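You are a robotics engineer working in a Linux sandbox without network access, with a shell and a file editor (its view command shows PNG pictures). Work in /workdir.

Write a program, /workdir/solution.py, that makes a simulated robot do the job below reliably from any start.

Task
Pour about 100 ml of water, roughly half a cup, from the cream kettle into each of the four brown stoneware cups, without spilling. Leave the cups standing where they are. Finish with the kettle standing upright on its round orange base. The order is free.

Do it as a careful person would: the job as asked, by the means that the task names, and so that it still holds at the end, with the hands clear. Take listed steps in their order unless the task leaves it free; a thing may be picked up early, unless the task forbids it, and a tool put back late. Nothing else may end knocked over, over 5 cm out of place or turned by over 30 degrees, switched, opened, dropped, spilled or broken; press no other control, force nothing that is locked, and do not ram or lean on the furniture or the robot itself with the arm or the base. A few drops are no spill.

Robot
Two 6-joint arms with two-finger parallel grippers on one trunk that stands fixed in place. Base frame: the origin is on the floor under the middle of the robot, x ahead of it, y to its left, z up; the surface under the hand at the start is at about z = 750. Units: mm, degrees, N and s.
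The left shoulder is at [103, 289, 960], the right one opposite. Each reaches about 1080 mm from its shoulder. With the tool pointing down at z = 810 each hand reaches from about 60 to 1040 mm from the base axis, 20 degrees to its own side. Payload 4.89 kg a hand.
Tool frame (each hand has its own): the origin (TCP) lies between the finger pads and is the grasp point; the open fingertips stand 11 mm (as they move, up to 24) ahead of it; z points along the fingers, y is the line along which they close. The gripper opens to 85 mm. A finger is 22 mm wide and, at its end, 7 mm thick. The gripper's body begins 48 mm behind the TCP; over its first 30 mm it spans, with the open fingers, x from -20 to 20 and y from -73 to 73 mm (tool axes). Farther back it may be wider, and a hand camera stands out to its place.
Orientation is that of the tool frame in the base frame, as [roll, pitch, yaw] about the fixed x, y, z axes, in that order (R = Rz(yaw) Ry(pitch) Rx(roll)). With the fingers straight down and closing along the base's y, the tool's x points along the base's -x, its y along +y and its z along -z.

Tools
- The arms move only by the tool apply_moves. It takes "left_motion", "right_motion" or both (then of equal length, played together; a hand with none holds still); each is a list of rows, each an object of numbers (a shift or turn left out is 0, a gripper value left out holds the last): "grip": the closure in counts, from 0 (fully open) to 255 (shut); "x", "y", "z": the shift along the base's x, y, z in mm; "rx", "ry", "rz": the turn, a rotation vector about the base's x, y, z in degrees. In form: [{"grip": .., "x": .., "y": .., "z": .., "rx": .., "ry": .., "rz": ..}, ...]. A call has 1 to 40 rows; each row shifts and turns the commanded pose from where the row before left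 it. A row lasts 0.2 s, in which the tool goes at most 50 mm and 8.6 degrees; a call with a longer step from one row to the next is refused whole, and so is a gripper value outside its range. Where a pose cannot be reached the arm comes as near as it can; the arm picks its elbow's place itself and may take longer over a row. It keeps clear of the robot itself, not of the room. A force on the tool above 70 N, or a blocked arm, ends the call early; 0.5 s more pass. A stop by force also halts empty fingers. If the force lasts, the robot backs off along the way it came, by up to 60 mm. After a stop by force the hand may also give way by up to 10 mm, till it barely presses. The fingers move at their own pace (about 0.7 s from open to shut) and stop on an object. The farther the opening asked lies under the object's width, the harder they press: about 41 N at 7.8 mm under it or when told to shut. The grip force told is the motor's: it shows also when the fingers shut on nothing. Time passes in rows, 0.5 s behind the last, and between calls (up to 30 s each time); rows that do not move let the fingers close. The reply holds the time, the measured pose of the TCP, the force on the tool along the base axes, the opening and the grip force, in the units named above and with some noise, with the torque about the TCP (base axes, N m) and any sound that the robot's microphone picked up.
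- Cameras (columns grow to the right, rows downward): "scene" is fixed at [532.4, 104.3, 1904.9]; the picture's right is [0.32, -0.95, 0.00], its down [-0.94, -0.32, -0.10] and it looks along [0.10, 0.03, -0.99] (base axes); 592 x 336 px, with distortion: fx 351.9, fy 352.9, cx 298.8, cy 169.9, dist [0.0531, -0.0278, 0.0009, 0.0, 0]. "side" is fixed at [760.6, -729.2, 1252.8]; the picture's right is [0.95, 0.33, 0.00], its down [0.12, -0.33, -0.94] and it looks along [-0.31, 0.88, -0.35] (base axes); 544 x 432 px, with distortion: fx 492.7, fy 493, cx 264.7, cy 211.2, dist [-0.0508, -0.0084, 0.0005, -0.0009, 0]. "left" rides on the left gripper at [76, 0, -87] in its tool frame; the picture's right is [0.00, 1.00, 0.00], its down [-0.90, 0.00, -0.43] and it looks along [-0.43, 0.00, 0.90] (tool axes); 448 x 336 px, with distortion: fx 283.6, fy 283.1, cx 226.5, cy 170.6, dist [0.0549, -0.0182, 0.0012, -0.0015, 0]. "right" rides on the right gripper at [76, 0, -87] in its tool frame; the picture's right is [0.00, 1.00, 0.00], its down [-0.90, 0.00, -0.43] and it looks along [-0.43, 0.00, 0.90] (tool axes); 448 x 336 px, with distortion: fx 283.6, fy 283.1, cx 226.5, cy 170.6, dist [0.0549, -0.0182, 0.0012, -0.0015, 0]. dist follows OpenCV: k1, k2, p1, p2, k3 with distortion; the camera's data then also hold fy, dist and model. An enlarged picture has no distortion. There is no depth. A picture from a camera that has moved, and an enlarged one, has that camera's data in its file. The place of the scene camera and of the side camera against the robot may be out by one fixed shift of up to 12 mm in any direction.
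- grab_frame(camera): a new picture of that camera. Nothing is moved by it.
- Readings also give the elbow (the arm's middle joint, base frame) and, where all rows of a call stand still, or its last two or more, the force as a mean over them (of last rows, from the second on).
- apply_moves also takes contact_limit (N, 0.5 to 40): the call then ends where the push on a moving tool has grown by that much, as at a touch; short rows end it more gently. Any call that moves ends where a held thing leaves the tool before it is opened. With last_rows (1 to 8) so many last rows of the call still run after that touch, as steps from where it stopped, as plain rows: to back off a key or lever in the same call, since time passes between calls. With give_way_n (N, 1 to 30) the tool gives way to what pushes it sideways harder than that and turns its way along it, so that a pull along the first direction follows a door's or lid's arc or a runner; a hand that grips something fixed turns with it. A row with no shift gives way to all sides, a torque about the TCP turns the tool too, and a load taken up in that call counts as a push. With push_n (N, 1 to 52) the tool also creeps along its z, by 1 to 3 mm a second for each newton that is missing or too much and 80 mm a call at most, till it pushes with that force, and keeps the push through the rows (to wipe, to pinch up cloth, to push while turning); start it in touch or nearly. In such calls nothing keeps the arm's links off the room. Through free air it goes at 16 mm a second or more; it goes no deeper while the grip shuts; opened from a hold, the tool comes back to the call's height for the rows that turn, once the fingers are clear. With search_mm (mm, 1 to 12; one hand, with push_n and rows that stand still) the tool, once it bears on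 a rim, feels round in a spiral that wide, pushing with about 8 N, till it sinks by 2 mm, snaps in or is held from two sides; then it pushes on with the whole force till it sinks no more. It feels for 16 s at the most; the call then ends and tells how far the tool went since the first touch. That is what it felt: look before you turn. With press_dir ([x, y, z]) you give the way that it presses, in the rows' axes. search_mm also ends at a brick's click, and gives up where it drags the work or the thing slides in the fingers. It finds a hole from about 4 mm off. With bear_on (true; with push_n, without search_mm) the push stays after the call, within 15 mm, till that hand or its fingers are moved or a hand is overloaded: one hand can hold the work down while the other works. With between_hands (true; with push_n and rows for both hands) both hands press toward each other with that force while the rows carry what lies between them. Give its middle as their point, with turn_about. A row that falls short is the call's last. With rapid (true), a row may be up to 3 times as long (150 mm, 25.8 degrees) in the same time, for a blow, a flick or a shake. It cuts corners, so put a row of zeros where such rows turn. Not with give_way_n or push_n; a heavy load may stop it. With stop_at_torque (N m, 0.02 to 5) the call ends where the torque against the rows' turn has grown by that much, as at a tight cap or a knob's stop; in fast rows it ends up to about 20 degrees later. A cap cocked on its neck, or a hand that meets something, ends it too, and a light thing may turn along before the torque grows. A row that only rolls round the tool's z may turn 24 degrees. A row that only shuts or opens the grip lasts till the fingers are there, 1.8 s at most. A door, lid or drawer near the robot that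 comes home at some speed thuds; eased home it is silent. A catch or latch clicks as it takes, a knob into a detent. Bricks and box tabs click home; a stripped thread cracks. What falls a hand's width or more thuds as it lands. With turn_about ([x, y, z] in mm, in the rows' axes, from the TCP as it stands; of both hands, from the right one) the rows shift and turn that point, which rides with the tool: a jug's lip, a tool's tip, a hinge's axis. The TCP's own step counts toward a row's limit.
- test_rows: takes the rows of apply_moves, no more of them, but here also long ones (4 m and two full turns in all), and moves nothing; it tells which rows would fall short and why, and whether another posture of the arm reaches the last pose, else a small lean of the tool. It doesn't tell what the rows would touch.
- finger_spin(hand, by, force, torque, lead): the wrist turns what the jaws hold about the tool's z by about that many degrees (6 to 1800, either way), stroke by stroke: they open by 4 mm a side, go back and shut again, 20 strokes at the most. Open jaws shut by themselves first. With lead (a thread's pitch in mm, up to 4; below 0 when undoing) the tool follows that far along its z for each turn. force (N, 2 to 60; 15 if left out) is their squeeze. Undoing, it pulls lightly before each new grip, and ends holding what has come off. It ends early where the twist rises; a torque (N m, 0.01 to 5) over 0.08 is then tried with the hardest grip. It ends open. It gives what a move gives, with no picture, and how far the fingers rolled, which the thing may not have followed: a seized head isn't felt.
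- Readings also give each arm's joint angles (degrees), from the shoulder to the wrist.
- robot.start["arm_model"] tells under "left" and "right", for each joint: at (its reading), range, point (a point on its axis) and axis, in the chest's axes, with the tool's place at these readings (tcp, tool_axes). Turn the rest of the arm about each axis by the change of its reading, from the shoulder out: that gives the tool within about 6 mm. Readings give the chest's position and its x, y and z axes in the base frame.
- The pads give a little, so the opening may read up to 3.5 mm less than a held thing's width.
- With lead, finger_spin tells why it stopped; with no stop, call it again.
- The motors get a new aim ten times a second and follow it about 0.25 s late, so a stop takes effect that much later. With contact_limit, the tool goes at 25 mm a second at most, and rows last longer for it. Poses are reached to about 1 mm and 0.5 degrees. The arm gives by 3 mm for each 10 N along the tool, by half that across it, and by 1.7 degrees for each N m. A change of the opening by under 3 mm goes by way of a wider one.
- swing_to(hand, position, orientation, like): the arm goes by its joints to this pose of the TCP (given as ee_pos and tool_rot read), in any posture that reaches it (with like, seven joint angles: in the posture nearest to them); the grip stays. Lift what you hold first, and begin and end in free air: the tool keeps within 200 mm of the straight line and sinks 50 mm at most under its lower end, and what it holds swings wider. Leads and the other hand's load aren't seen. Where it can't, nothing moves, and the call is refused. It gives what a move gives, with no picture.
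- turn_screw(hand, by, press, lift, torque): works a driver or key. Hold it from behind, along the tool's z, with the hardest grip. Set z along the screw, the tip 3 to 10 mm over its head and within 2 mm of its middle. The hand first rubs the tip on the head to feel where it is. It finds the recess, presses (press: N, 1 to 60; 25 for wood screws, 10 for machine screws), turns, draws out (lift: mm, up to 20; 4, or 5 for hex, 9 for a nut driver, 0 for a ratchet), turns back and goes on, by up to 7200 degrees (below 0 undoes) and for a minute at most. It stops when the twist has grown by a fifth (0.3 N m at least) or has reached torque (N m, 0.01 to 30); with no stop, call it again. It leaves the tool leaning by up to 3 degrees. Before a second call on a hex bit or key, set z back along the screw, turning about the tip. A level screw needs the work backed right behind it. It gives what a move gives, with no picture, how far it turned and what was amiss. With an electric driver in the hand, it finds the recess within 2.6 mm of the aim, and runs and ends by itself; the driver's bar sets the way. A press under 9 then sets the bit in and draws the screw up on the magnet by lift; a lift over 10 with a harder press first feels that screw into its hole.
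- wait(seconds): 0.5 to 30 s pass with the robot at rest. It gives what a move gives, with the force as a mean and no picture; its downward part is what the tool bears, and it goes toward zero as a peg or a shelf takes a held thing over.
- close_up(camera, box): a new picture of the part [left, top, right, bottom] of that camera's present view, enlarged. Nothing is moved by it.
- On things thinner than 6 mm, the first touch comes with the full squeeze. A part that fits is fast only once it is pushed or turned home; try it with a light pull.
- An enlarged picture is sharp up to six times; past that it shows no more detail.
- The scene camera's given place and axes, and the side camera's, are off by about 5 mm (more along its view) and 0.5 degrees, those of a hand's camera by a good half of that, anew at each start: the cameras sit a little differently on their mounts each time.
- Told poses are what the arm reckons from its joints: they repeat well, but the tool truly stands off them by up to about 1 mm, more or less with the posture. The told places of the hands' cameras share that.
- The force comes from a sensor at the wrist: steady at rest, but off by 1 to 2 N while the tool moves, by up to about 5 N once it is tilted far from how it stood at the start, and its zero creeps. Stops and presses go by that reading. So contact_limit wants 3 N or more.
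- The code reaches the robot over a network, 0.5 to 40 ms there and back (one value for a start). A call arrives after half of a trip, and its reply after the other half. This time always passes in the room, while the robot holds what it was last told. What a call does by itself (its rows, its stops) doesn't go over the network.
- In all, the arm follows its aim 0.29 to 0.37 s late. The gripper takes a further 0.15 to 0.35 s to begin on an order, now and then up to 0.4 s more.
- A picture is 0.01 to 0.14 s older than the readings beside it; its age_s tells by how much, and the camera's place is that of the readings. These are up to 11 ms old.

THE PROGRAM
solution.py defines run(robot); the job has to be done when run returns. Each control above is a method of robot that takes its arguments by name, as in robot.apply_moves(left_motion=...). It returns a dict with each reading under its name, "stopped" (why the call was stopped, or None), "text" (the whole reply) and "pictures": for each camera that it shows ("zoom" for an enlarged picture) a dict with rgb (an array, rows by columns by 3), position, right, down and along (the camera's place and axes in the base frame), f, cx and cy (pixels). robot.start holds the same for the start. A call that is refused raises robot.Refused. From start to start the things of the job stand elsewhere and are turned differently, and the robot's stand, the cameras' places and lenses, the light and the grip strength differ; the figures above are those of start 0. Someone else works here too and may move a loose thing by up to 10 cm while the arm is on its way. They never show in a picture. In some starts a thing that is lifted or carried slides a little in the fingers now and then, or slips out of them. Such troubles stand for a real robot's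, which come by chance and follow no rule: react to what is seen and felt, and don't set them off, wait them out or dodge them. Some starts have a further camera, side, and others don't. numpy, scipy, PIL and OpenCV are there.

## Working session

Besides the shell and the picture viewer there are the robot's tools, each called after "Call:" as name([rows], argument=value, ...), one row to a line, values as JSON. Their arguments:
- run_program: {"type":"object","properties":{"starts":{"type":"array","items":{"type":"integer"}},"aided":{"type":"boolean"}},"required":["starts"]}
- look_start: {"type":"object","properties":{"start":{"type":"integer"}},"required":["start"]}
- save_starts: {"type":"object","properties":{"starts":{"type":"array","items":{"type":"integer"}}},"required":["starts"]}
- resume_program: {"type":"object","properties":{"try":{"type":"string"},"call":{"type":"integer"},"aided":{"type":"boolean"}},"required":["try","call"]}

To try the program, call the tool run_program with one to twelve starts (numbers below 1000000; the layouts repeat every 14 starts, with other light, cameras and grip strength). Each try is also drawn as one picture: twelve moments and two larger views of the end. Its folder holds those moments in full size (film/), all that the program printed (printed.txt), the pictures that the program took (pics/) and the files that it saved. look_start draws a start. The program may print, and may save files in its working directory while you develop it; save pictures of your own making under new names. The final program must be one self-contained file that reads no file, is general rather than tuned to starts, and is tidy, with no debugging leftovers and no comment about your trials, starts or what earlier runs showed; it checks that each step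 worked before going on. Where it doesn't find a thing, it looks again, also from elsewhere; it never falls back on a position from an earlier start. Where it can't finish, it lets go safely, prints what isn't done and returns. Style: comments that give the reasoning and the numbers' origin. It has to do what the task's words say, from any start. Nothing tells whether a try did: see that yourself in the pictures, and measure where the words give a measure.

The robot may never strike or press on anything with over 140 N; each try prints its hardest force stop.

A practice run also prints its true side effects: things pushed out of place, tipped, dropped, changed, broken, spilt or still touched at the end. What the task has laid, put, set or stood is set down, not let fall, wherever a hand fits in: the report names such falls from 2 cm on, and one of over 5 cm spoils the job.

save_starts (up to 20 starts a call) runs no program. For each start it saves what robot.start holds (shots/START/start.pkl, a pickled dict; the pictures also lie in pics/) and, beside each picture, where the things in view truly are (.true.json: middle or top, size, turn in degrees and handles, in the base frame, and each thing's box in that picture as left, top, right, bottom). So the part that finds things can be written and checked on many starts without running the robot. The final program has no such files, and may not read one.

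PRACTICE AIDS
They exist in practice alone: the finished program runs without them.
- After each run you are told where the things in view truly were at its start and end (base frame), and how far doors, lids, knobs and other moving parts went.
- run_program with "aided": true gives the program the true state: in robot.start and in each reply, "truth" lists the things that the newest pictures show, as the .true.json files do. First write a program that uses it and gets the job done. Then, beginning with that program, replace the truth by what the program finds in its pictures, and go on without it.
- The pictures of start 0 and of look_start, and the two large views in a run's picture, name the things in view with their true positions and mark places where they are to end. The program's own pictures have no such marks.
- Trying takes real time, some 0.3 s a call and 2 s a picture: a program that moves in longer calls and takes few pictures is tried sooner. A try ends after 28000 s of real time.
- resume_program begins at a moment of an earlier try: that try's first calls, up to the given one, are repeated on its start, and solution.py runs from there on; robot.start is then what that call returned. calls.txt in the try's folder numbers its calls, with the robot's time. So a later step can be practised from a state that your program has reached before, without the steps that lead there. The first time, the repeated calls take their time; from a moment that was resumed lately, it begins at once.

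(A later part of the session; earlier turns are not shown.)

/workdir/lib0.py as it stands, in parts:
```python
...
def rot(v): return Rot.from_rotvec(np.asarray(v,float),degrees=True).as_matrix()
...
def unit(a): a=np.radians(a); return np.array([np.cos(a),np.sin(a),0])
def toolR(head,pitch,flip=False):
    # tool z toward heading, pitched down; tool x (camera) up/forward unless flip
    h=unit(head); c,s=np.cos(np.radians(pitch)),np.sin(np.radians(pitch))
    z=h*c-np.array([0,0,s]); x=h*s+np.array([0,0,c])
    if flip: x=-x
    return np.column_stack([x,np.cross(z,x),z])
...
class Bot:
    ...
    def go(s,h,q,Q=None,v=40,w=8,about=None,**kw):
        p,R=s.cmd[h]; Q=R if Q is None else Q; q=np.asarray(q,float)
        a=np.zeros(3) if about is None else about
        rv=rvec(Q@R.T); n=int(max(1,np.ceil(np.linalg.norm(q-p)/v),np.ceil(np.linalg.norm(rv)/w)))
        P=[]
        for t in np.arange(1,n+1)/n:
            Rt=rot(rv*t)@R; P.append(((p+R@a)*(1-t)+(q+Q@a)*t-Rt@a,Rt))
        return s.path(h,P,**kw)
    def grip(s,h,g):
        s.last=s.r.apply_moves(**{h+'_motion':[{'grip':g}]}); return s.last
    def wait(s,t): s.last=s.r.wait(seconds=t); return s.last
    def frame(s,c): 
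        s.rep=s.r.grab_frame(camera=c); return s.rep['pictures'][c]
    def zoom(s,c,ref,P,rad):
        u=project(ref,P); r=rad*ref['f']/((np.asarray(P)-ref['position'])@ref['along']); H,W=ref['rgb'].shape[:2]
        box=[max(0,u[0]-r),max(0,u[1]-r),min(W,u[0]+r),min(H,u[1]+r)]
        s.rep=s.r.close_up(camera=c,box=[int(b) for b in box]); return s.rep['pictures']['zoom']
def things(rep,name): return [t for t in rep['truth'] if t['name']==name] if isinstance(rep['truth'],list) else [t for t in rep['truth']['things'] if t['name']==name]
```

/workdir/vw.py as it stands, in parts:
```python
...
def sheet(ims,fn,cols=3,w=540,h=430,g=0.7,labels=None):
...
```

Call:
run_program(starts=[13], aided=true)

```text
start 13: the program ran to its end; ended at 166 s after 43 calls; force stops 0; side effects: kettle is still touched; picture: runs/003_start13/film.png
truly, at the start (base frame, mm): electric kettle middle [755.0, -17.0, 824.0], turned -177.0 degrees; stoneware cup middle [939.0, 123.0, 785.0], turned -49.0 degrees; stoneware cup middle [794.0, 158.0, 785.0], turned -124.0 degrees; stoneware cup middle [469.0, 148.0, 785.0], turned -90.0 degrees; stoneware cup middle [524.0, -88.0, 785.0], turned -131.0 degrees; kettle base top [812.0, 505.0, 766.0], turned -90.0 degrees; kettle lid button middle [699.0, -20.0, 898.0], slid to -0.0 (shut 0.0, open 3.0); kettle lid middle [771.0, -16.0, 896.0], turned to 0.0 degrees (shut 0.0, open 80.0); mobile phone middle [563.0, 429.0, 755.0], turned -84.0 degrees; kettle switch middle [693.0, -20.0, 765.0], turned to -0.0 degrees (shut 0.0, open 14.0); earbud case lid middle [682.0, 496.0, 770.0], turned to -0.0 degrees (shut 0.0, open 100.0); earbud case middle [682.0, 496.0, 757.0], turned -66.0 degrees
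truly, at the end (base frame, mm): electric kettle middle [738.0, -18.0, 839.0], turned -177.0 degrees; stoneware cup middle [939.0, 123.0, 785.0], turned -49.0 degrees; stoneware cup middle [794.0, 158.0, 785.0], turned -124.0 degrees; stoneware cup middle [469.0, 148.0, 785.0], turned -90.0 degrees; stoneware cup middle [524.0, -88.0, 785.0], turned -131.0 degrees; kettle base top [812.0, 505.0, 766.0], turned -90.0 degrees; kettle lid button middle [702.0, -20.0, 925.0], slid to -0.0 (shut 0.0, open 3.0); kettle lid middle [772.0, -15.0, 906.0], turned to 0.0 degrees (shut 0.0, open 80.0); kettle switch middle [664.0, -22.0, 798.0], turned to -0.0 degrees (shut 0.0, open 14.0); teaspoon middle [532.0, -578.0, 757.0], turned -2.0 degrees; cleaning cloth middle [645.0, -411.0, 755.0], its own corners [[497.0, -362.0, 751.0], [633.0, -545.0, 751.0], [775.0, -464.0, 775.0], [644.0, -292.0, 773.0]], 66% lying open; tea bag middle [497.0, -660.0, 760.0]; tea bag middle [560.0, -658.0, 760.0]; bamboo dish middle [560.0, -658.0, 757.0], turned -89.0 degrees; tea bag middle [623.0, -656.0, 760.0]
truly, parts that move: kettle lid button slides from 0 (shut) to 3 (open) mm: -0 at the start, -0 to -0 on the way, -0 at the end; kettle lid turns from 0 (shut) to 80 (open) degrees: 0 at the start, 0 to 0 on the way, 0 at the end; kettle switch turns from 0 (shut) to 14 (open) degrees: -0 at the start, -0 to -0 on the way, -0 at the end; earbud case lid turns from 0 (shut) to 100 (open) degrees: -0 at the start, -0 to -0 on the way, -0 at the end
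 39.9, 0.0, 104.2, 196.3, 124.7, -156.1]
pre 14.8 [628.3, -23.6, 925.2] [179.9, -59.8, 3.1] F [-1.39, -0.62, 0.58] T [0.05, 0.02, 0.12] 85.1 0.0 R [-0.25, -0.36, 0.37] [{'centre': [755.0, -17.0, 824.0], 'yaw': -177.0, 'tilt': 0, 'foot_top_z': [750.0, 897.0]}]
grip 24.4 [688.6, -20.8, 890.4] [179.9, -59.8, 3.0] F [-1.82, -0.91, 0.82] T [-0.12, -0.04, -0.12] 28.1 38.2 R [0.15, -0.1, 0.27] [{'centre': [754.0, -17.0, 824.0], 'yaw': -177.0, 'tilt': 0, 'foot_top_z': [750.0, 897.0]}]
lift 30.6 [689.4, -20.3, 914.2] [-179.8, -59.7, 2.8] F [-0.64, -0.43, -9.24] T [-0.02, 0.3, 0.08] 28.1 38.6 R [0.07, -0.54, 0.21] [{'centre': [738.0, -18.0, 839.0], 'yaw': -177.0, 'tilt': 14, 'foot_top_z': [747.0, 932.0]}]
lift2 51.1 [689.5, -20.3, 914.3] [-179.8, -59.8, 2.8] F [-0.39, -0.31, -9.27] T [-0.01, 0.19, 0.08] 28.1 39.1 R [-0.14, -0.34, 0.22] [{'centre': [738.0, -18.0, 839.0], 'yaw': -177.0, 'tilt': 14, 'foot_top_z': [747.0, 932.0]}]
56.6 [-0.51, -0.37, -9.28] [-0.5, -0.77, 0.18] [-0.01, 0.19, 0.08]
62.1 [-0.5, -0.45, -9.34] [-0.59, -0.61, 0.36] [-0.06, 0.19, 0.0]
67.6 [-0.6, -0.46, -9.25] [-0.64, -0.42, 0.27] [0.0, 0.17, 0.11]
73.1 [-0.59, -0.47, -9.1] [-0.65, -0.41, 0.33] [-0.06, 0.19, 0.02]
78.6 [-0.65, -0.41, -8.86] [-0.66, -0.27, 0.14] [-0.04, 0.23, 0.03]
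84.1 [-0.86, -0.41, -8.87] [-0.53, -0.59, -0.07] [-0.02, 0.17, 0.07]
89.6 [-0.93, -0.37, -8.9] [-0.34, -0.56, -0.12] [-0.05, 0.22, 0.02]
95.1 [-1.12, -0.29, -8.95] [-0.13, -0.32, -0.05] [-0.02, 0.12, 0.06]
100.6 [-1.22, -0.42, -9.02] [0.13, -0.27, 0.05] [-0.03, 0.13, 0.05]
106.1 [-1.4, -0.63, -8.87] [0.01, -0.6, 0.09] [0.0, 0.12, 0.12]
111.7 [-1.39, -0.75, -8.97] [0.02, -0.54, 0.4] [0.01, 0.09, 0.11]
117.2 [-1.39, -0.8, -8.89] [-0.03, -0.53, 0.62] [-0.01, 0.14, 0.13]
122.7 [-1.35, -0.68, -8.77] [0.05, -0.38, 0.37] [-0.03, 0.13, 0.1]
128.2 [-1.35, -0.66, -8.67] [0.08, -0.26, 0.17] [-0.01, 0.19, 0.11]
133.7 [-1.1, -0.53, -8.73] [0.17, -0.17, 0.04] [-0.04, 0.13, 0.04]
139.2 [-0.91, -0.54, -8.61] [0.17, 0.06, 0.19] [-0.02, 0.18, 0.1]
144.7 [-0.93, -0.69, -8.54] [-0.01, 0.32, 0.04] [-0.03, 0.2, 0.08]
150.2 [-0.98, -0.8, -8.44] [-0.05, 0.25, -0.04] [-0.01, 0.18, 0.12]
155.7 [-1.04, -0.8, -8.38] [-0.04, 0.16, -0.03] [0.01, 0.18, 0.15]
161.2 [-0.99, -0.67, -8.38] [-0.06, -0.06, 0.2] [-0.03, 0.14, 0.09]
lift3 165.7 [689.4, -20.4, 914.4] [-179.7, -59.9, 2.8] F [-1.02, -0.7, -8.31] T [-0.02, 0.21, 0.07] 28.1 39.0 R [-0.14, -0.21, 0.23] [{'centre': [738.0, -18.0, 839.0], 'yaw': -177.0, 'tilt': 14, 'foot_top_z': [747.0, 932.0]}]
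```

```bash
cd /workdir; head -3 runs/003_start13/printed.txt; python3 -c "
import pickle;from vw import *
o=pickle.load(open('runs/003_start13/e.pkl','rb'))
ks=['pre','grip','lift','pre_s','grip_s','lift_s']
sheet([o[k]['rgb'] for k in ks],'v/a.png')
"; ls -la --time-style=full-iso runs/003_start13 runs/002_start13
```

```text
[14.8, 8.8, 0.0, 89.6, 98.3, 90.1, -75.0]
[24.0, 16.2, 0.0, 80.4, 96.4, 90.0, -152.9]
[38.3, 39.9, 0.0, 104.2, 196.3, 124.7, -156.1]
runs/002_start13:
total 7044
drwxr-xr-x 4 agent agent    4096 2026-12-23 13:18:27.563569076 +0000 .
drwxr-xr-x 4 agent agent    4096 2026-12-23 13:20:02.343573073 +0000 ..
-rw-r--r-- 1 agent agent     391 1970-01-01 00:00:00.000000000 +0000 calls.txt
-rw-r--r-- 1 agent agent 6320416 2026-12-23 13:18:20.059568759 +0000 e1.pkl
drwxr-xr-x 2 agent agent    4096 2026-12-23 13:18:27.543569075 +0000 film
-rw-r--r-- 1 agent agent  840282 1970-01-01 00:00:00.000000000 +0000 film.png
drwxr-xr-x 2 agent agent    4096 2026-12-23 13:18:12.382746898 +0000 pics
-rw-r--r-- 1 agent agent   13598 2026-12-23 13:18:20.050944883 +0000 printed.txt
-rw-r--r-- 1 agent agent    4391 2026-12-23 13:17:52.786108611 +0000 solution.py

runs/003_start13:
total 6624
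drwxr-xr-x 4 agent agent    4096 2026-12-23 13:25:40.267587326 +0000 .
drwxr-xr-x 4 agent agent    4096 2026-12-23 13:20:02.343573073 +0000 ..
-rw-r--r-- 1 agent agent     754 1970-01-01 00:00:00.000000000 +0000 calls.txt
-rw-r--r-- 1 agent agent 5834187 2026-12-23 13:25:01.411585688 +0000 e.pkl
drwxr-xr-x 2 agent agent    4096 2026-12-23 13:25:40.255587326 +0000 film
-rw-r--r-- 1 agent agent  909507 1970-01-01 00:00:00.000000000 +0000 film.png
drwxr-xr-x 2 agent agent    4096 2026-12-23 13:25:01.400266220 +0000 pics
-rw-r--r-- 1 agent agent    2592 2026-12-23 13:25:01.407585687 +0000 printed.txt
-rw-r--r-- 1 agent agent    4279 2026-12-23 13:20:02.351383784 +0000 solution.py
```

View /workdir/v/a.png

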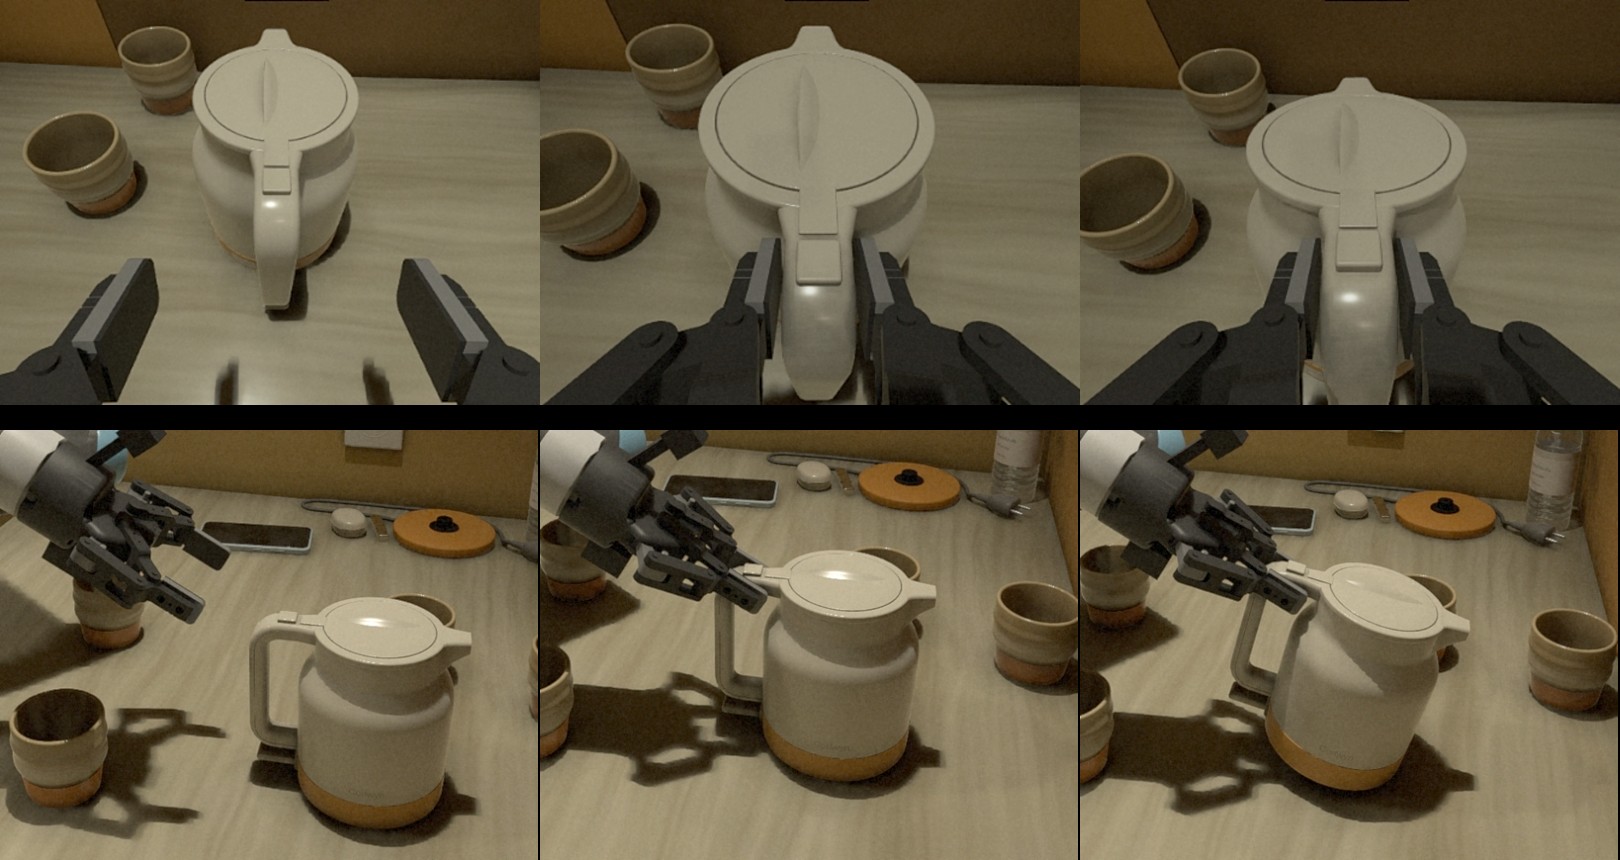

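```bash
cd /workdir; cat > e3.py <<'E'
def run(robot):
    b=Bot(robot); st=robot.start; out={}; Z=np.array([0,0,1.])
    k=things(st,'electric kettle')[0]
    def log(tag,t=1,side=True):
        r=b.wait(t) if t else b.last; out[tag]=b.frame('left'); out[tag]['rep']={a:v for a,v in b.rep.items() if a!='pictures'}
        p=np.array(r['left_ee_pos'])
        if side: out[tag+'_s']=b.zoom('side',st['pictures']['side'],p+40*unit(head)-30*Z,140)
        kk=things(b.rep,'electric kettle')
        print(tag,r['time_s'],r['left_ee_pos'],r['left_tool_rot'],'F',r.get('left_mean force'),'T',r['left_torque'],r['left_grip_width'],r['left_grip_force'],[(x['centre'],x['yaw'],x['tilt']) for x in kk])
        return kk[0]
    head=k['yaw']+180
    b.go('right',[450,-450,1100])
    b.go('left',[560,150,1080],toolR(-90,90,True))
    b.go('left',[560,50,1080],toolR(head,90))
    for n,(pitch,u,z) in enumerate([(85,95,118),(60,97,112),(40,98,105),(20,99,95)]):
        yaw=k['yaw']; U=unit(yaw); A=np.array([*k['centre'][:2],750.])-16*U; head=yaw+180
        R=toolR(head,pitch); G=A+u*U+z*Z
        b.go('left',G-R[:,2]*60,R); b.grip('left',100); log(f'pre{n}',1,False)
        b.go('left',G,v=20); b.grip('left',255)
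        b.go('left',G+25*Z,v=5); log(f'lift{n}',1,False); log(f'liftb{n}',4)
        b.go('left',G,v=5); b.grip('left',100); b.go('left',G-R[:,2]*60); k=log(f'post{n}',0,False)
    pickle.dump(out,open('e.pkl','wb'))
E
cat lib0.py e3.py > solution.py
```

```text
(no output)
```

Call:
run_program(starts=[13], aided=true)

```text
start 13: the program ran to its end; ended at 86 s after 67 calls; force stops 0; side effects: cup tipped; cup was pushed out of place; picture: runs/004_start13/film.png
truly, at the start (base frame, mm): electric kettle middle [755.0, -17.0, 824.0], turned -177.0 degrees; stoneware cup middle [939.0, 123.0, 785.0], turned -49.0 degrees; stoneware cup middle [794.0, 158.0, 785.0], turned -124.0 degrees; stoneware cup middle [469.0, 148.0, 785.0], turned -90.0 degrees; stoneware cup middle [524.0, -88.0, 785.0], turned -131.0 degrees; kettle base top [812.0, 505.0, 766.0], turned -90.0 degrees; kettle lid button middle [699.0, -20.0, 898.0], slid to -0.0 (shut 0.0, open 3.0); kettle lid middle [771.0, -16.0, 896.0], turned to 0.0 degrees (shut 0.0, open 80.0); mobile phone middle [563.0, 429.0, 755.0], turned -84.0 degrees; kettle switch middle [693.0, -20.0, 765.0], turned to -0.0 degrees (shut 0.0, open 14.0); earbud case lid middle [682.0, 496.0, 770.0], turned to -0.0 degrees (shut 0.0, open 100.0); earbud case middle [682.0, 496.0, 757.0], turned -66.0 degrees
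truly, at the end (base frame, mm): electric kettle middle [746.0, -18.0, 824.0], turned -177.0 degrees; stoneware cup middle [939.0, 123.0, 785.0], turned -49.0 degrees; stoneware cup middle [794.0, 158.0, 785.0], turned -124.0 degrees; stoneware cup middle [515.0, 154.0, 787.0], turned -76.0 degrees; stoneware cup middle [524.0, -88.0, 785.0], turned -131.0 degrees; kettle base top [812.0, 505.0, 766.0], turned -90.0 degrees; kettle lid button middle [691.0, -21.0, 898.0], slid to -0.0 (shut 0.0, open 3.0); kettle switch middle [685.0, -21.0, 765.0], turned to 0.0 degrees (shut 0.0, open 14.0); kettle lid middle [763.0, -17.0, 896.0], turned to 0.0 degrees (shut 0.0, open 80.0); teaspoon middle [532.0, -578.0, 757.0], turned -2.0 degrees; cleaning cloth middle [645.0, -411.0, 755.0], its own corners [[497.0, -362.0, 751.0], [633.0, -545.0, 751.0], [775.0, -464.0, 775.0], [644.0, -292.0, 773.0]], 66% lying open; tea bag middle [497.0, -660.0, 760.0]; tea bag middle [560.0, -658.0, 760.0]; bamboo dish middle [560.0, -658.0, 757.0], turned -89.0 degrees; tea bag middle [623.0, -656.0, 760.0]
truly, parts that move: kettle lid button slides from 0 (shut) to 3 (open) mm: -0 at the start, -0 to -0 on the way, -0 at the end; kettle lid turns from 0 (shut) to 80 (open) degrees: 0 at the start, 0 to 0 on the way, 0 at the end; kettle switch turns from 0 (shut) to 14 (open) degrees: -0 at the start, -0 to -0 on the way, 0 at the end; earbud case lid turns from 0 (shut) to 100 (open) degrees: -0 at the start, -0 to -0 on the way, -0 at the end
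pre0 12.8 [670.9, -21.6, 927.9] [-179.9, -4.8, 2.9] F [-0.04, -0.36, 0.19] T [0.03, 0.01, 0.01] 52.4 0.1 [([755.0, -17.0, 824.0], -177.0, 0)]
lift0 18.6 [676.5, -21.2, 892.5] [-180.0, -4.7, 2.9] F [0.6, -0.08, -9.19] T [-0.07, 0.37, -0.01] 22.4 38.8 [([743.0, -17.0, 836.0], -177.0, 10)]
liftb0 23.1 [676.4, -21.2, 892.5] [-180.0, -4.7, 3.0] F [0.64, -0.14, -9.13] T [-0.1, 0.35, 0.0] 22.4 38.6 [([743.0, -17.0, 836.0], -177.0, 10)]
post0 28.2 [670.4, -21.2, 928.0] [-180.0, -5.0, 2.9] F None T [0.02, 0.03, -0.01] 52.1 0.1 [([752.0, -18.0, 824.0], -177.0, 0)]
pre1 31.9 [641.6, -23.4, 914.7] [179.9, -29.8, 2.9] F [-0.24, -0.12, 0.29] T [-0.01, 0.0, 0.0] 52.1 0.2 [([752.0, -18.0, 824.0], -177.0, 0)]
lift1 38.4 [671.1, -22.0, 886.9] [179.9, -29.8, 3.0] F [0.88, 0.24, -7.48] T [-0.02, 0.25, 0.03] 22.0 38.7 [([742.0, -18.0, 836.0], -177.0, 10)]
liftb1 42.9 [671.1, -22.0, 886.9] [179.9, -29.8, 3.0] F [1.26, 0.06, -7.79] T [-0.06, 0.23, 0.0] 22.0 38.8 [([742.0, -18.0, 836.0], -177.0, 10)]
post1 47.9 [641.0, -23.6, 913.9] [-179.9, -30.2, 2.7] F None T [0.01, 0.0, -0.01] 52.1 0.1 [([749.0, -18.0, 824.0], -177.0, 0)]
pre2 51.4 [621.0, -24.5, 894.2] [180.0, -49.8, 2.9] F [-0.91, -0.48, 0.41] T [0.01, 0.02, 0.03] 52.1 0.0 [([749.0, -18.0, 824.0], -177.0, 0)]
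lift2 57.6 [668.2, -21.8, 879.9] [-179.9, -49.4, 2.8] F [0.43, -0.52, -7.89] T [0.0, 0.16, -0.02] 22.0 38.9 [([743.0, -18.0, 835.0], -177.0, 10)]
liftb2 62.1 [668.2, -21.8, 879.9] [-179.9, -49.5, 2.8] F [0.46, -0.62, -7.82] T [-0.01, 0.12, 0.0] 22.0 39.1 [([743.0, -18.0, 835.0], -177.0, 10)]
post2 67.0 [621.1, -24.5, 894.1] [180.0, -50.1, 2.8] F None T [0.07, -0.04, 0.09] 51.7 0.1 [([748.0, -18.0, 824.0], -177.0, 0)]
STOP stopped in row 3 (left hand): the arm was blocked (forearm on something outside); the commanded pose is now the measured one
pre3 70.7 [610.5, -26.7, 873.1] [179.7, -67.3, 3.2] F [-1.87, -0.43, 0.45] T [0.0, 0.01, 0.06] 51.7 0.0 [([748.0, -18.0, 824.0], -177.0, 0)]
lift3 76.7 [665.7, -22.6, 869.3] [179.8, -67.0, 3.1] F [-0.42, -0.39, -6.45] T [0.0, 0.22, 0.08] 21.7 38.7 [([742.0, -18.0, 835.0], -177.0, 10)]
liftb3 81.2 [665.7, -22.6, 869.3] [179.8, -67.1, 3.1] F [-0.5, -0.36, -6.47] T [0.02, 0.18, 0.06] 21.7 38.7 [([742.0, -18.0, 835.0], -177.0, 10)]
post3 86.2 [609.4, -25.3, 864.8] [179.6, -67.6, 3.1] F None T [0.0, -0.08, 0.03] 52.1 0.0 [([746.0, -18.0, 824.0], -177.0, 0)]
```

```bash
cd /workdir; cat > e4.py <<'E'
def run(robot):
    b=Bot(robot); st=robot.start; out={}; Z=np.array([0,0,1.]); H='right'
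    k=things(st,'electric kettle')[0]
    def log(tag,t=1,side=True):
        r=b.wait(t) if t else b.last; out[tag]=b.frame(H); out[tag]['rep']={a:v for a,v in b.rep.items() if a!='pictures'}
        p=np.array(r[H+'_ee_pos'])
        if side: out[tag+'_s']=b.zoom('scene',st['pictures']['scene'],p,120)
        kk=things(b.rep,'electric kettle')
        print(tag,r['time_s'],r[H+'_ee_pos'],r[H+'_tool_rot'],'F',r.get(H+'_mean force'),'T',r[H+'_torque'],r[H+'_grip_width'],r[H+'_grip_force'],[(x['centre'],x['yaw'],x['tilt']) for x in kk])
        return kk[0]
    b.go(H,[600,-250,1080],toolR(k['yaw']+90,80))
    for n,(pitch,v,z) in enumerate([(45,5,103),(35,5,108),(25,5,112)]):
        yaw=k['yaw']; U=unit(yaw); A=np.array([*k['centre'][:2],750.])-16*U; head=yaw+90
        R=toolR(head,pitch); G=A+94*U+z*Z-v*unit(head)
        b.go(H,G-R[:,2]*60,R); b.grip(H,160); log(f'pre{n}',1,False)
        b.go(H,G,v=10,contact_limit=6); log(f'in{n}',0,False); b.grip(H,255)
        G=b.cmd[H][0]
        b.go(H,G+25*Z,v=5); log(f'lift{n}',1,False); log(f'liftb{n}',3)
        b.go(H,G,v=5); b.grip(H,160); b.go(H,G-R[:,2]*60); k=log(f'post{n}',0,False)
    pickle.dump(out,open('e.pkl','wb'))
E
cat lib0.py e4.py > solution.py
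```

```text
(no output)
```

Call:
run_program(starts=[0], aided=true)

```text
start 0: the program ran to its end; ended at 62 s after 52 calls; force stops 0; side effects: none; picture: runs/005_start0/film.png
truly, at the start (base frame, mm): electric kettle middle [566.0, -188.0, 824.0], turned 10.0 degrees; stoneware cup middle [715.0, 204.0, 785.0], turned -91.0 degrees; stoneware cup middle [816.0, 315.0, 785.0], turned -66.0 degrees; stoneware cup middle [590.0, 323.0, 785.0], turned -14.0 degrees; stoneware cup middle [601.0, 118.0, 785.0], turned 138.0 degrees; kettle base top [812.0, 505.0, 766.0], turned -90.0 degrees; kettle lid middle [550.0, -191.0, 896.0], turned to 0.0 degrees (shut 0.0, open 80.0); kettle lid button middle [621.0, -178.0, 898.0], slid to -0.0 (shut 0.0, open 3.0); mobile phone middle [563.0, 429.0, 755.0], turned -84.0 degrees; desk light switch rocker middle [80.0, 584.0, 1143.0], turned to 7.0 degrees (shut -7.0, open 7.0); kettle switch middle [627.0, -177.0, 765.0], turned to -0.0 degrees (shut 0.0, open 14.0); earbud case lid middle [682.0, 496.0, 770.0], turned to -0.0 degrees (shut 0.0, open 100.0); earbud case middle [682.0, 496.0, 757.0], turned -66.0 degrees
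truly, at the end (base frame, mm): electric kettle middle [568.0, -199.0, 824.0], turned 17.0 degrees; stoneware cup middle [715.0, 204.0, 785.0], turned -91.0 degrees; stoneware cup middle [816.0, 315.0, 785.0], turned -66.0 degrees; stoneware cup middle [590.0, 323.0, 785.0], turned -14.0 degrees; stoneware cup middle [601.0, 118.0, 785.0], turned 138.0 degrees; kettle base top [812.0, 505.0, 766.0], turned -90.0 degrees; kettle lid button middle [622.0, -182.0, 898.0], slid to -0.0 (shut 0.0, open 3.0); kettle lid middle [553.0, -204.0, 896.0], turned to 0.0 degrees (shut 0.0, open 80.0); kettle switch middle [628.0, -181.0, 765.0], turned to 0.0 degrees (shut 0.0, open 14.0); cleaning cloth middle [645.0, -411.0, 755.0], its own corners [[497.0, -362.0, 751.0], [633.0, -545.0, 751.0], [775.0, -464.0, 775.0], [644.0, -292.0, 773.0]], 66% lying open; mobile phone middle [563.0, 429.0, 755.0], turned -84.0 degrees; desk light switch rocker middle [80.0, 584.0, 1143.0], turned to 7.0 degrees (shut -7.0, open 7.0); leather tray middle [883.0, -511.0, 761.0], turned -89.0 degrees; teaspoon middle [532.0, -578.0, 757.0], turned -2.0 degrees; earbud case lid middle [682.0, 496.0, 770.0], turned to -0.0 degrees (shut 0.0, open 100.0); earbud case middle [682.0, 496.0, 757.0], turned -66.0 degrees
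truly, parts that move: kettle lid turns from 0 (shut) to 80 (open) degrees: 0 at the start, 0 to 0 on the way, 0 at the end; kettle lid button slides from 0 (shut) to 3 (open) mm: -0 at the start, -0 to -0 on the way, -0 at the end; desk light switch rocker turns from -7 (shut) to 7 (open) degrees: 7 at the start, 7 to 7 on the way, 7 at the end; kettle switch turns from 0 (shut) to 14 (open) degrees: -0 at the start, -0 to -0 on the way, 0 at the end; earbud case lid turns from 0 (shut) to 100 (open) degrees: -0 at the start, -0 to -0 on the way, -0 at the end
pre0 7.7 [651.5, -221.4, 895.5] [-179.7, -45.1, 99.7] F [0.35, -0.27, 0.41] T [-0.01, -0.06, 0.1] 31.2 0.0 [([566.0, -188.0, 824.0], 10.0, 0)]
in0 10.8 [644.2, -179.9, 853.6] [-179.5, -45.1, 99.8] F None T [0.03, 0.03, 0.18] 31.2 0.0 [([565.0, -187.0, 824.0], 11.0, 0)]
lift0 15.6 [644.4, -179.2, 877.9] [-179.8, -44.9, 100.1] F [0.3, -0.21, -12.85] T [0.11, -1.27, 0.07] 14.8 40.2 [([566.0, -187.0, 847.0], 11.0, 2)]
liftb0 19.1 [644.4, -179.2, 877.9] [-179.8, -44.9, 100.1] F [0.31, -0.29, -12.75] T [0.14, -1.26, 0.07] 14.8 41.0 [([567.0, -187.0, 847.0], 11.0, 2)]
post0 23.7 [650.3, -220.8, 895.3] [180.0, -45.2, 100.2] F None T [0.06, -0.04, 0.07] 31.5 0.0 [([566.0, -188.0, 824.0], 10.0, 0)]
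pre1 27.1 [652.4, -227.9, 892.4] [179.9, -55.1, 100.1] F [0.49, -0.38, 0.14] T [0.05, -0.08, 0.1] 31.5 0.1 [([566.0, -188.0, 824.0], 10.0, 0)]
in1 30.2 [643.7, -179.4, 857.9] [179.9, -55.1, 100.1] F None T [0.0, -0.08, 0.13] 31.2 0.1 [([566.0, -188.0, 824.0], 10.0, 0)]
lift1 35.0 [644.4, -179.5, 883.2] [-180.0, -55.2, 100.0] F [0.44, -0.43, -12.96] T [0.22, -1.26, 0.1] 14.8 40.5 [([567.0, -191.0, 848.0], 12.0, 1)]
liftb1 38.5 [644.4, -179.5, 883.2] [-180.0, -55.2, 100.0] F [0.45, -0.42, -12.91] T [0.21, -1.29, 0.08] 14.8 41.2 [([567.0, -191.0, 848.0], 12.0, 1)]
post1 42.5 [652.7, -227.3, 892.2] [-179.7, -55.0, 99.7] F None T [0.07, -0.1, 0.07] 31.5 0.0 [([566.0, -191.0, 824.0], 12.0, 0)]
pre2 45.9 [654.5, -232.7, 887.3] [179.8, -64.9, 101.9] F [0.73, -0.28, 0.57] T [-0.01, -0.12, 0.15] 31.5 0.1 [([566.0, -191.0, 824.0], 12.0, 0)]
in2 49.0 [643.5, -179.1, 861.9] [179.8, -64.9, 101.9] F None T [0.05, -0.1, 0.16] 31.5 0.0 [([566.0, -191.0, 824.0], 12.0, 0)]
lift2 53.6 [643.9, -178.7, 886.7] [-179.8, -64.7, 101.9] F [0.71, -0.3, -12.95] T [0.35, -1.23, 0.14] 16.3 40.7 [([569.0, -198.0, 846.0], 16.0, 4)]
liftb2 57.1 [643.9, -178.7, 886.7] [-179.8, -64.7, 101.9] F [0.66, -0.41, -13.11] T [0.36, -1.23, 0.14] 16.3 40.8 [([570.0, -198.0, 846.0], 16.0, 4)]
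post2 61.9 [654.8, -231.9, 887.5] [179.6, -64.9, 102.1] F None T [0.02, -0.08, 0.19] 31.2 0.1 [([568.0, -199.0, 824.0], 17.0, 0)]
```

```bash
cd /workdir; python3 -c "
import pickle;from vw import *
o=pickle.load(open('runs/005_start0/e.pkl','rb'))
ks=[f'{a}{n}{b}' for n in range(3) for a,b in (('pre',''),('in',''),('liftb',''),('liftb','_s'))]
sheet([o[k]['rgb'] for k in ks],'v/a.png',4,448,336)
"
```

```text
(no output)
```

View /workdir/v/a.png

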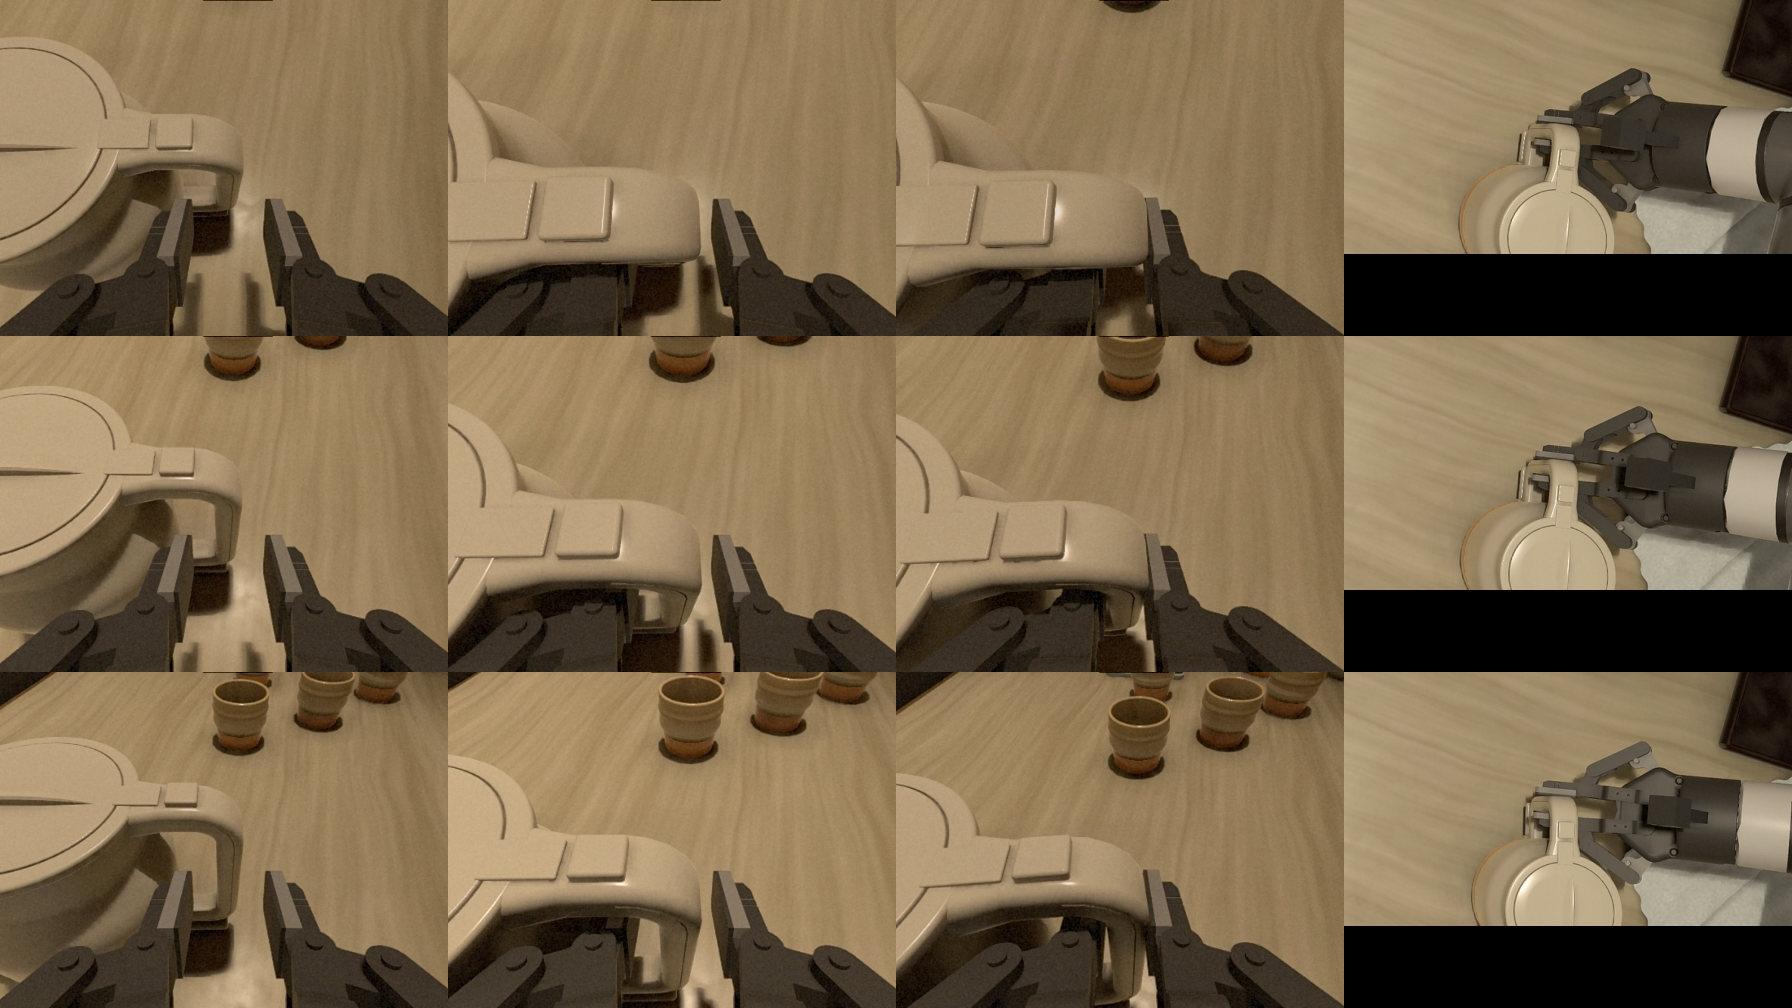

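```bash
cd /workdir; cat > e5.py <<'E'
def kR(sp,tilt):
    # kettle axes: x toward spout, z up
    return rot([0,0,sp])@rot([0,tilt,0])
def run(robot):
    b=Bot(robot); st=robot.start; out={}; Z=np.array([0,0,1.]); H='right'
    k=things(st,'electric kettle')[0]; C=np.array([601,118,821.])
    def log(tag,t=1,pics=True):
        r=b.wait(t) if t else b.last
        if pics:
            out[tag+'_l']=b.zoom('left',ref,C+10*Z,75)
            out[tag+'_s']=b.zoom('scene',st['pictures']['scene'],C,120)
        rep=b.rep if pics else r
        kk=things(rep,'electric kettle'); cc=[c for c in things(rep,'stoneware cup') if abs(c['centre'][1]-118)<30]
        ex=lambda x:{a:v for a,v in x.items() if a not in('name','size','box','handles','foot_top_z')}
        print(tag,r['time_s'],'F',r.get(H+'_mean force'),'T',r[H+'_torque'],r[H+'_grip_width'],[ex(x) for x in kk+cc],[l for l in r['text'].split('\n') if not l.startswith(('left','right','chest','time'))])
    b.go(H,[600,-250,1080],toolR(k['yaw']+90,80))
    b.go('left',[520,230,960],toolR(-55,50,True)); ref=b.frame('left'); out['ref']=ref
    pitch,v,z=40,6,106
    yaw=k['yaw']; U=unit(yaw); A=np.array([*k['centre'][:2],750.])-16*U; head=yaw+90
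    R=toolR(head,pitch); G=A+94*U+z*Z-v*unit(head)
    b.go(H,G-R[:,2]*60,R); b.grip(H,160); log('pre',1,False)
    b.go(H,G,v=10); b.grip(H,255)
    K=kR(yaw+180,0); tip=R.T@(A+K@[70,0,136]-G); KT=K.T@R
    b.go(H,G+25*Z,v=5); log('lift',1,False); b.go(H,G+100*Z,v=20)
    sp=150
    def to(tilt,back,h,**kw):
        Q=kR(sp,tilt)@KT; b.go(H,C-back*unit(sp)+h*Z-Q@tip,Q,about=tip,**kw)
    to(0,40,160,v=25,w=4); to(25,15,65,v=15,w=3); log('t25',1)
    for t in range(30,62,3):
        to(t,12,max(30,8-71+10*np.sin(np.radians(t))+136*np.cos(np.radians(t))),w=1); log(f't{t}',1.5,t>=42)
    to(30,15,60,w=3); log('back',2)
    pickle.dump(out,open('e.pkl','wb'))
E
cat lib0.py e5.py > solution.py
```

```text
(no output)
```

Call:
run_program(starts=[0], aided=true)

```text
start 0: the program ran to its end; ended at 68 s after 56 calls; force stops 0; side effects: spilled 58 ml or g; kettle is still touched; something was spilt; picture: runs/006_start0/film.png
truly, at the start (base frame, mm): electric kettle middle [566.0, -188.0, 824.0], turned 10.0 degrees; stoneware cup middle [715.0, 204.0, 785.0], turned -91.0 degrees; stoneware cup middle [816.0, 315.0, 785.0], turned -66.0 degrees; stoneware cup middle [590.0, 323.0, 785.0], turned -14.0 degrees; stoneware cup middle [601.0, 118.0, 785.0], turned 138.0 degrees; kettle base top [812.0, 505.0, 766.0], turned -90.0 degrees; kettle lid middle [550.0, -191.0, 896.0], turned to 0.0 degrees (shut 0.0, open 80.0); kettle lid button middle [621.0, -178.0, 898.0], slid to -0.0 (shut 0.0, open 3.0); mobile phone middle [563.0, 429.0, 755.0], turned -84.0 degrees; desk light switch rocker middle [80.0, 584.0, 1143.0], turned to 7.0 degrees (shut -7.0, open 7.0); kettle switch middle [627.0, -177.0, 765.0], turned to -0.0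 degrees (shut 0.0, open 14.0); earbud case lid middle [682.0, 496.0, 770.0], turned to -0.0 degrees (shut 0.0, open 100.0); earbud case middle [682.0, 496.0, 757.0], turned -66.0 degrees
truly, at the end (base frame, mm): electric kettle middle [707.0, 57.0, 868.0], turned -29.0 degrees; stoneware cup middle [715.0, 204.0, 785.0], turned -91.0 degrees; stoneware cup middle [816.0, 315.0, 785.0], turned -66.0 degrees; stoneware cup middle [590.0, 323.0, 785.0], turned -14.0 degrees; stoneware cup middle [601.0, 118.0, 785.0], turned 138.0 degrees; kettle base top [812.0, 505.0, 766.0], turned -90.0 degrees; kettle lid button middle [716.0, 54.0, 960.0], slid to -0.0 (shut 0.0, open 3.0); kettle switch middle [779.0, 16.0, 850.0], turned to -0.0 degrees (shut 0.0, open 14.0); kettle lid middle [663.0, 83.0, 922.0], turned to 0.0 degrees (shut 0.0, open 80.0); mobile phone middle [563.0, 429.0, 755.0], turned -84.0 degrees; earbud case lid middle [682.0, 496.0, 770.0], turned to -0.0 degrees (shut 0.0, open 100.0); earbud case middle [682.0, 496.0, 757.0], turned -66.0 degrees; lipstick middle [725.0, 503.0, 755.0], turned -74.0 degrees; kettle base middle [812.0, 505.0, 764.0], turned -90.0 degrees
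truly, parts that move: kettle lid turns from 0 (shut) to 80 (open) degrees: 0 at the start, 0 to 0 on the way, 0 at the end; kettle lid button slides from 0 (shut) to 3 (open) mm: -0 at the start, -0 to -0 on the way, -0 at the end; desk light switch rocker turns from -7 (shut) to 7 (open) degrees: 7 at the start, 7 to 7 on the way, 7 at the end; kettle switch turns from 0 (shut) to 14 (open) degrees: -0 at the start, -0 to -0 on the way, -0 at the end; earbud case lid turns from 0 (shut) to 100 (open) degrees: -0 at the start, -0 to -0 on the way, -0 at the end
[{'centre': [568.0, -189.0, 847.0], 'yaw': 11.0, 'tilt': 2}, {'centre': [601.0, 118.0, 785.0], 'yaw': 138.0, 'tilt': 0}] []
t25 25.8 F [1.93, 0.68, -12.18] T [-0.48, -0.56, 0.12] 14.8 [{'centre': [705.0, 57.0, 864.0], 'yaw': -29.0, 'tilt': 27}, {'centre': [601.0, 118.0, 785.0], 'yaw': 138.0, 'tilt': 0}] []
t30 29.4 F [1.82, 0.84, -12.23] T [-0.4, -0.51, 0.1] 14.8 [{'centre': [704.0, 58.0, 868.0], 'yaw': -29.0, 'tilt': 31}, {'centre': [601.0, 118.0, 785.0], 'yaw': 138.0, 'tilt': 0}] []
t33 32.9 F [1.96, 0.71, -12.1] T [-0.42, -0.4, 0.09] 14.8 [{'centre': [704.0, 58.0, 870.0], 'yaw': -29.0, 'tilt': 34}, {'centre': [601.0, 118.0, 785.0], 'yaw': 138.0, 'tilt': 0}] []
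t36 36.3 F [1.93, 0.7, -12.19] T [-0.33, -0.38, 0.13] 14.8 [{'centre': [704.0, 58.0, 872.0], 'yaw': -29.0, 'tilt': 37}, {'centre': [601.0, 118.0, 785.0], 'yaw': 138.0, 'tilt': 0}] []
t39 39.6 F [2.19, 1.0, -12.09] T [-0.31, -0.31, 0.1] 14.8 [{'centre': [704.0, 57.0, 874.0], 'yaw': -29.0, 'tilt': 40}, {'centre': [601.0, 118.0, 785.0], 'yaw': 138.0, 'tilt': 0}] []
t42 43.0 F [2.19, 0.89, -12.1] T [-0.27, -0.28, 0.08] 14.8 [{'centre': [704.0, 58.0, 875.0], 'yaw': -29.0, 'tilt': 43}, {'centre': [601.0, 118.0, 785.0], 'yaw': 138.0, 'tilt': 0}] []
t45 46.5 F [2.18, 0.96, -11.49] T [-0.21, -0.19, 0.11] 14.8 [{'centre': [703.0, 58.0, 876.0], 'yaw': -29.0, 'tilt': 46}, {'centre': [601.0, 118.0, 785.0], 'yaw': 138.0, 'tilt': 0}] []
t48 50.0 F [2.66, 0.96, -11.3] T [-0.16, -0.11, 0.11] 14.8 [{'centre': [702.0, 59.0, 877.0], 'yaw': -29.0, 'tilt': 49}, {'centre': [601.0, 118.0, 785.0], 'yaw': 138.0, 'tilt': 0}] []
t51 53.2 F [2.37, 1.15, -10.71] T [-0.15, -0.04, 0.08] 14.8 [{'centre': [701.0, 59.0, 878.0], 'yaw': -29.0, 'tilt': 52}, {'centre': [601.0, 118.0, 785.0], 'yaw': 138.0, 'tilt': 0}] []
t54 56.5 F [2.62, 0.99, -10.51] T [-0.07, -0.02, 0.09] 14.8 [{'centre': [700.0, 61.0, 883.0], 'yaw': -29.0, 'tilt': 55}, {'centre': [601.0, 118.0, 785.0], 'yaw': 138.0, 'tilt': 0}] []
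t57 60.0 F [2.5, 1.1, -10.19] T [-0.02, 0.01, 0.09] 14.4 [{'centre': [698.0, 62.0, 888.0], 'yaw': -29.0, 'tilt': 58}, {'centre': [601.0, 118.0, 785.0], 'yaw': 138.0, 'tilt': 0}] []
t60 63.3 F [2.93, 0.82, -9.56] T [0.02, 0.12, 0.14] 14.4 [{'centre': [697.0, 63.0, 894.0], 'yaw': -29.0, 'tilt': 61}, {'centre': [601.0, 118.0, 785.0], 'yaw': 138.0, 'tilt': 0}] []
back 68.4 F [1.78, 0.87, -9.27] T [-0.36, -0.31, 0.1] 14.4 [{'centre': [707.0, 57.0, 868.0], 'yaw': -29.0, 'tilt': 31}, {'centre': [601.0, 118.0, 785.0], 'yaw': 138.0, 'tilt': 0}] []
```

```bash
cd /workdir; python3 -c "
import pickle;from vw import *
o=pickle.load(open('runs/006_start0/e.pkl','rb'))
ts=['t25','t42','t45','t48','t51','t54','t57','back']
sheet([o[t+'_l']['rgb'] for t in ts]+[o[t+'_s']['rgb'][:,72:520] for t in ts],'v/a.png',4,448,336,labels=ts*2)
"
```

```text
(no output)
```

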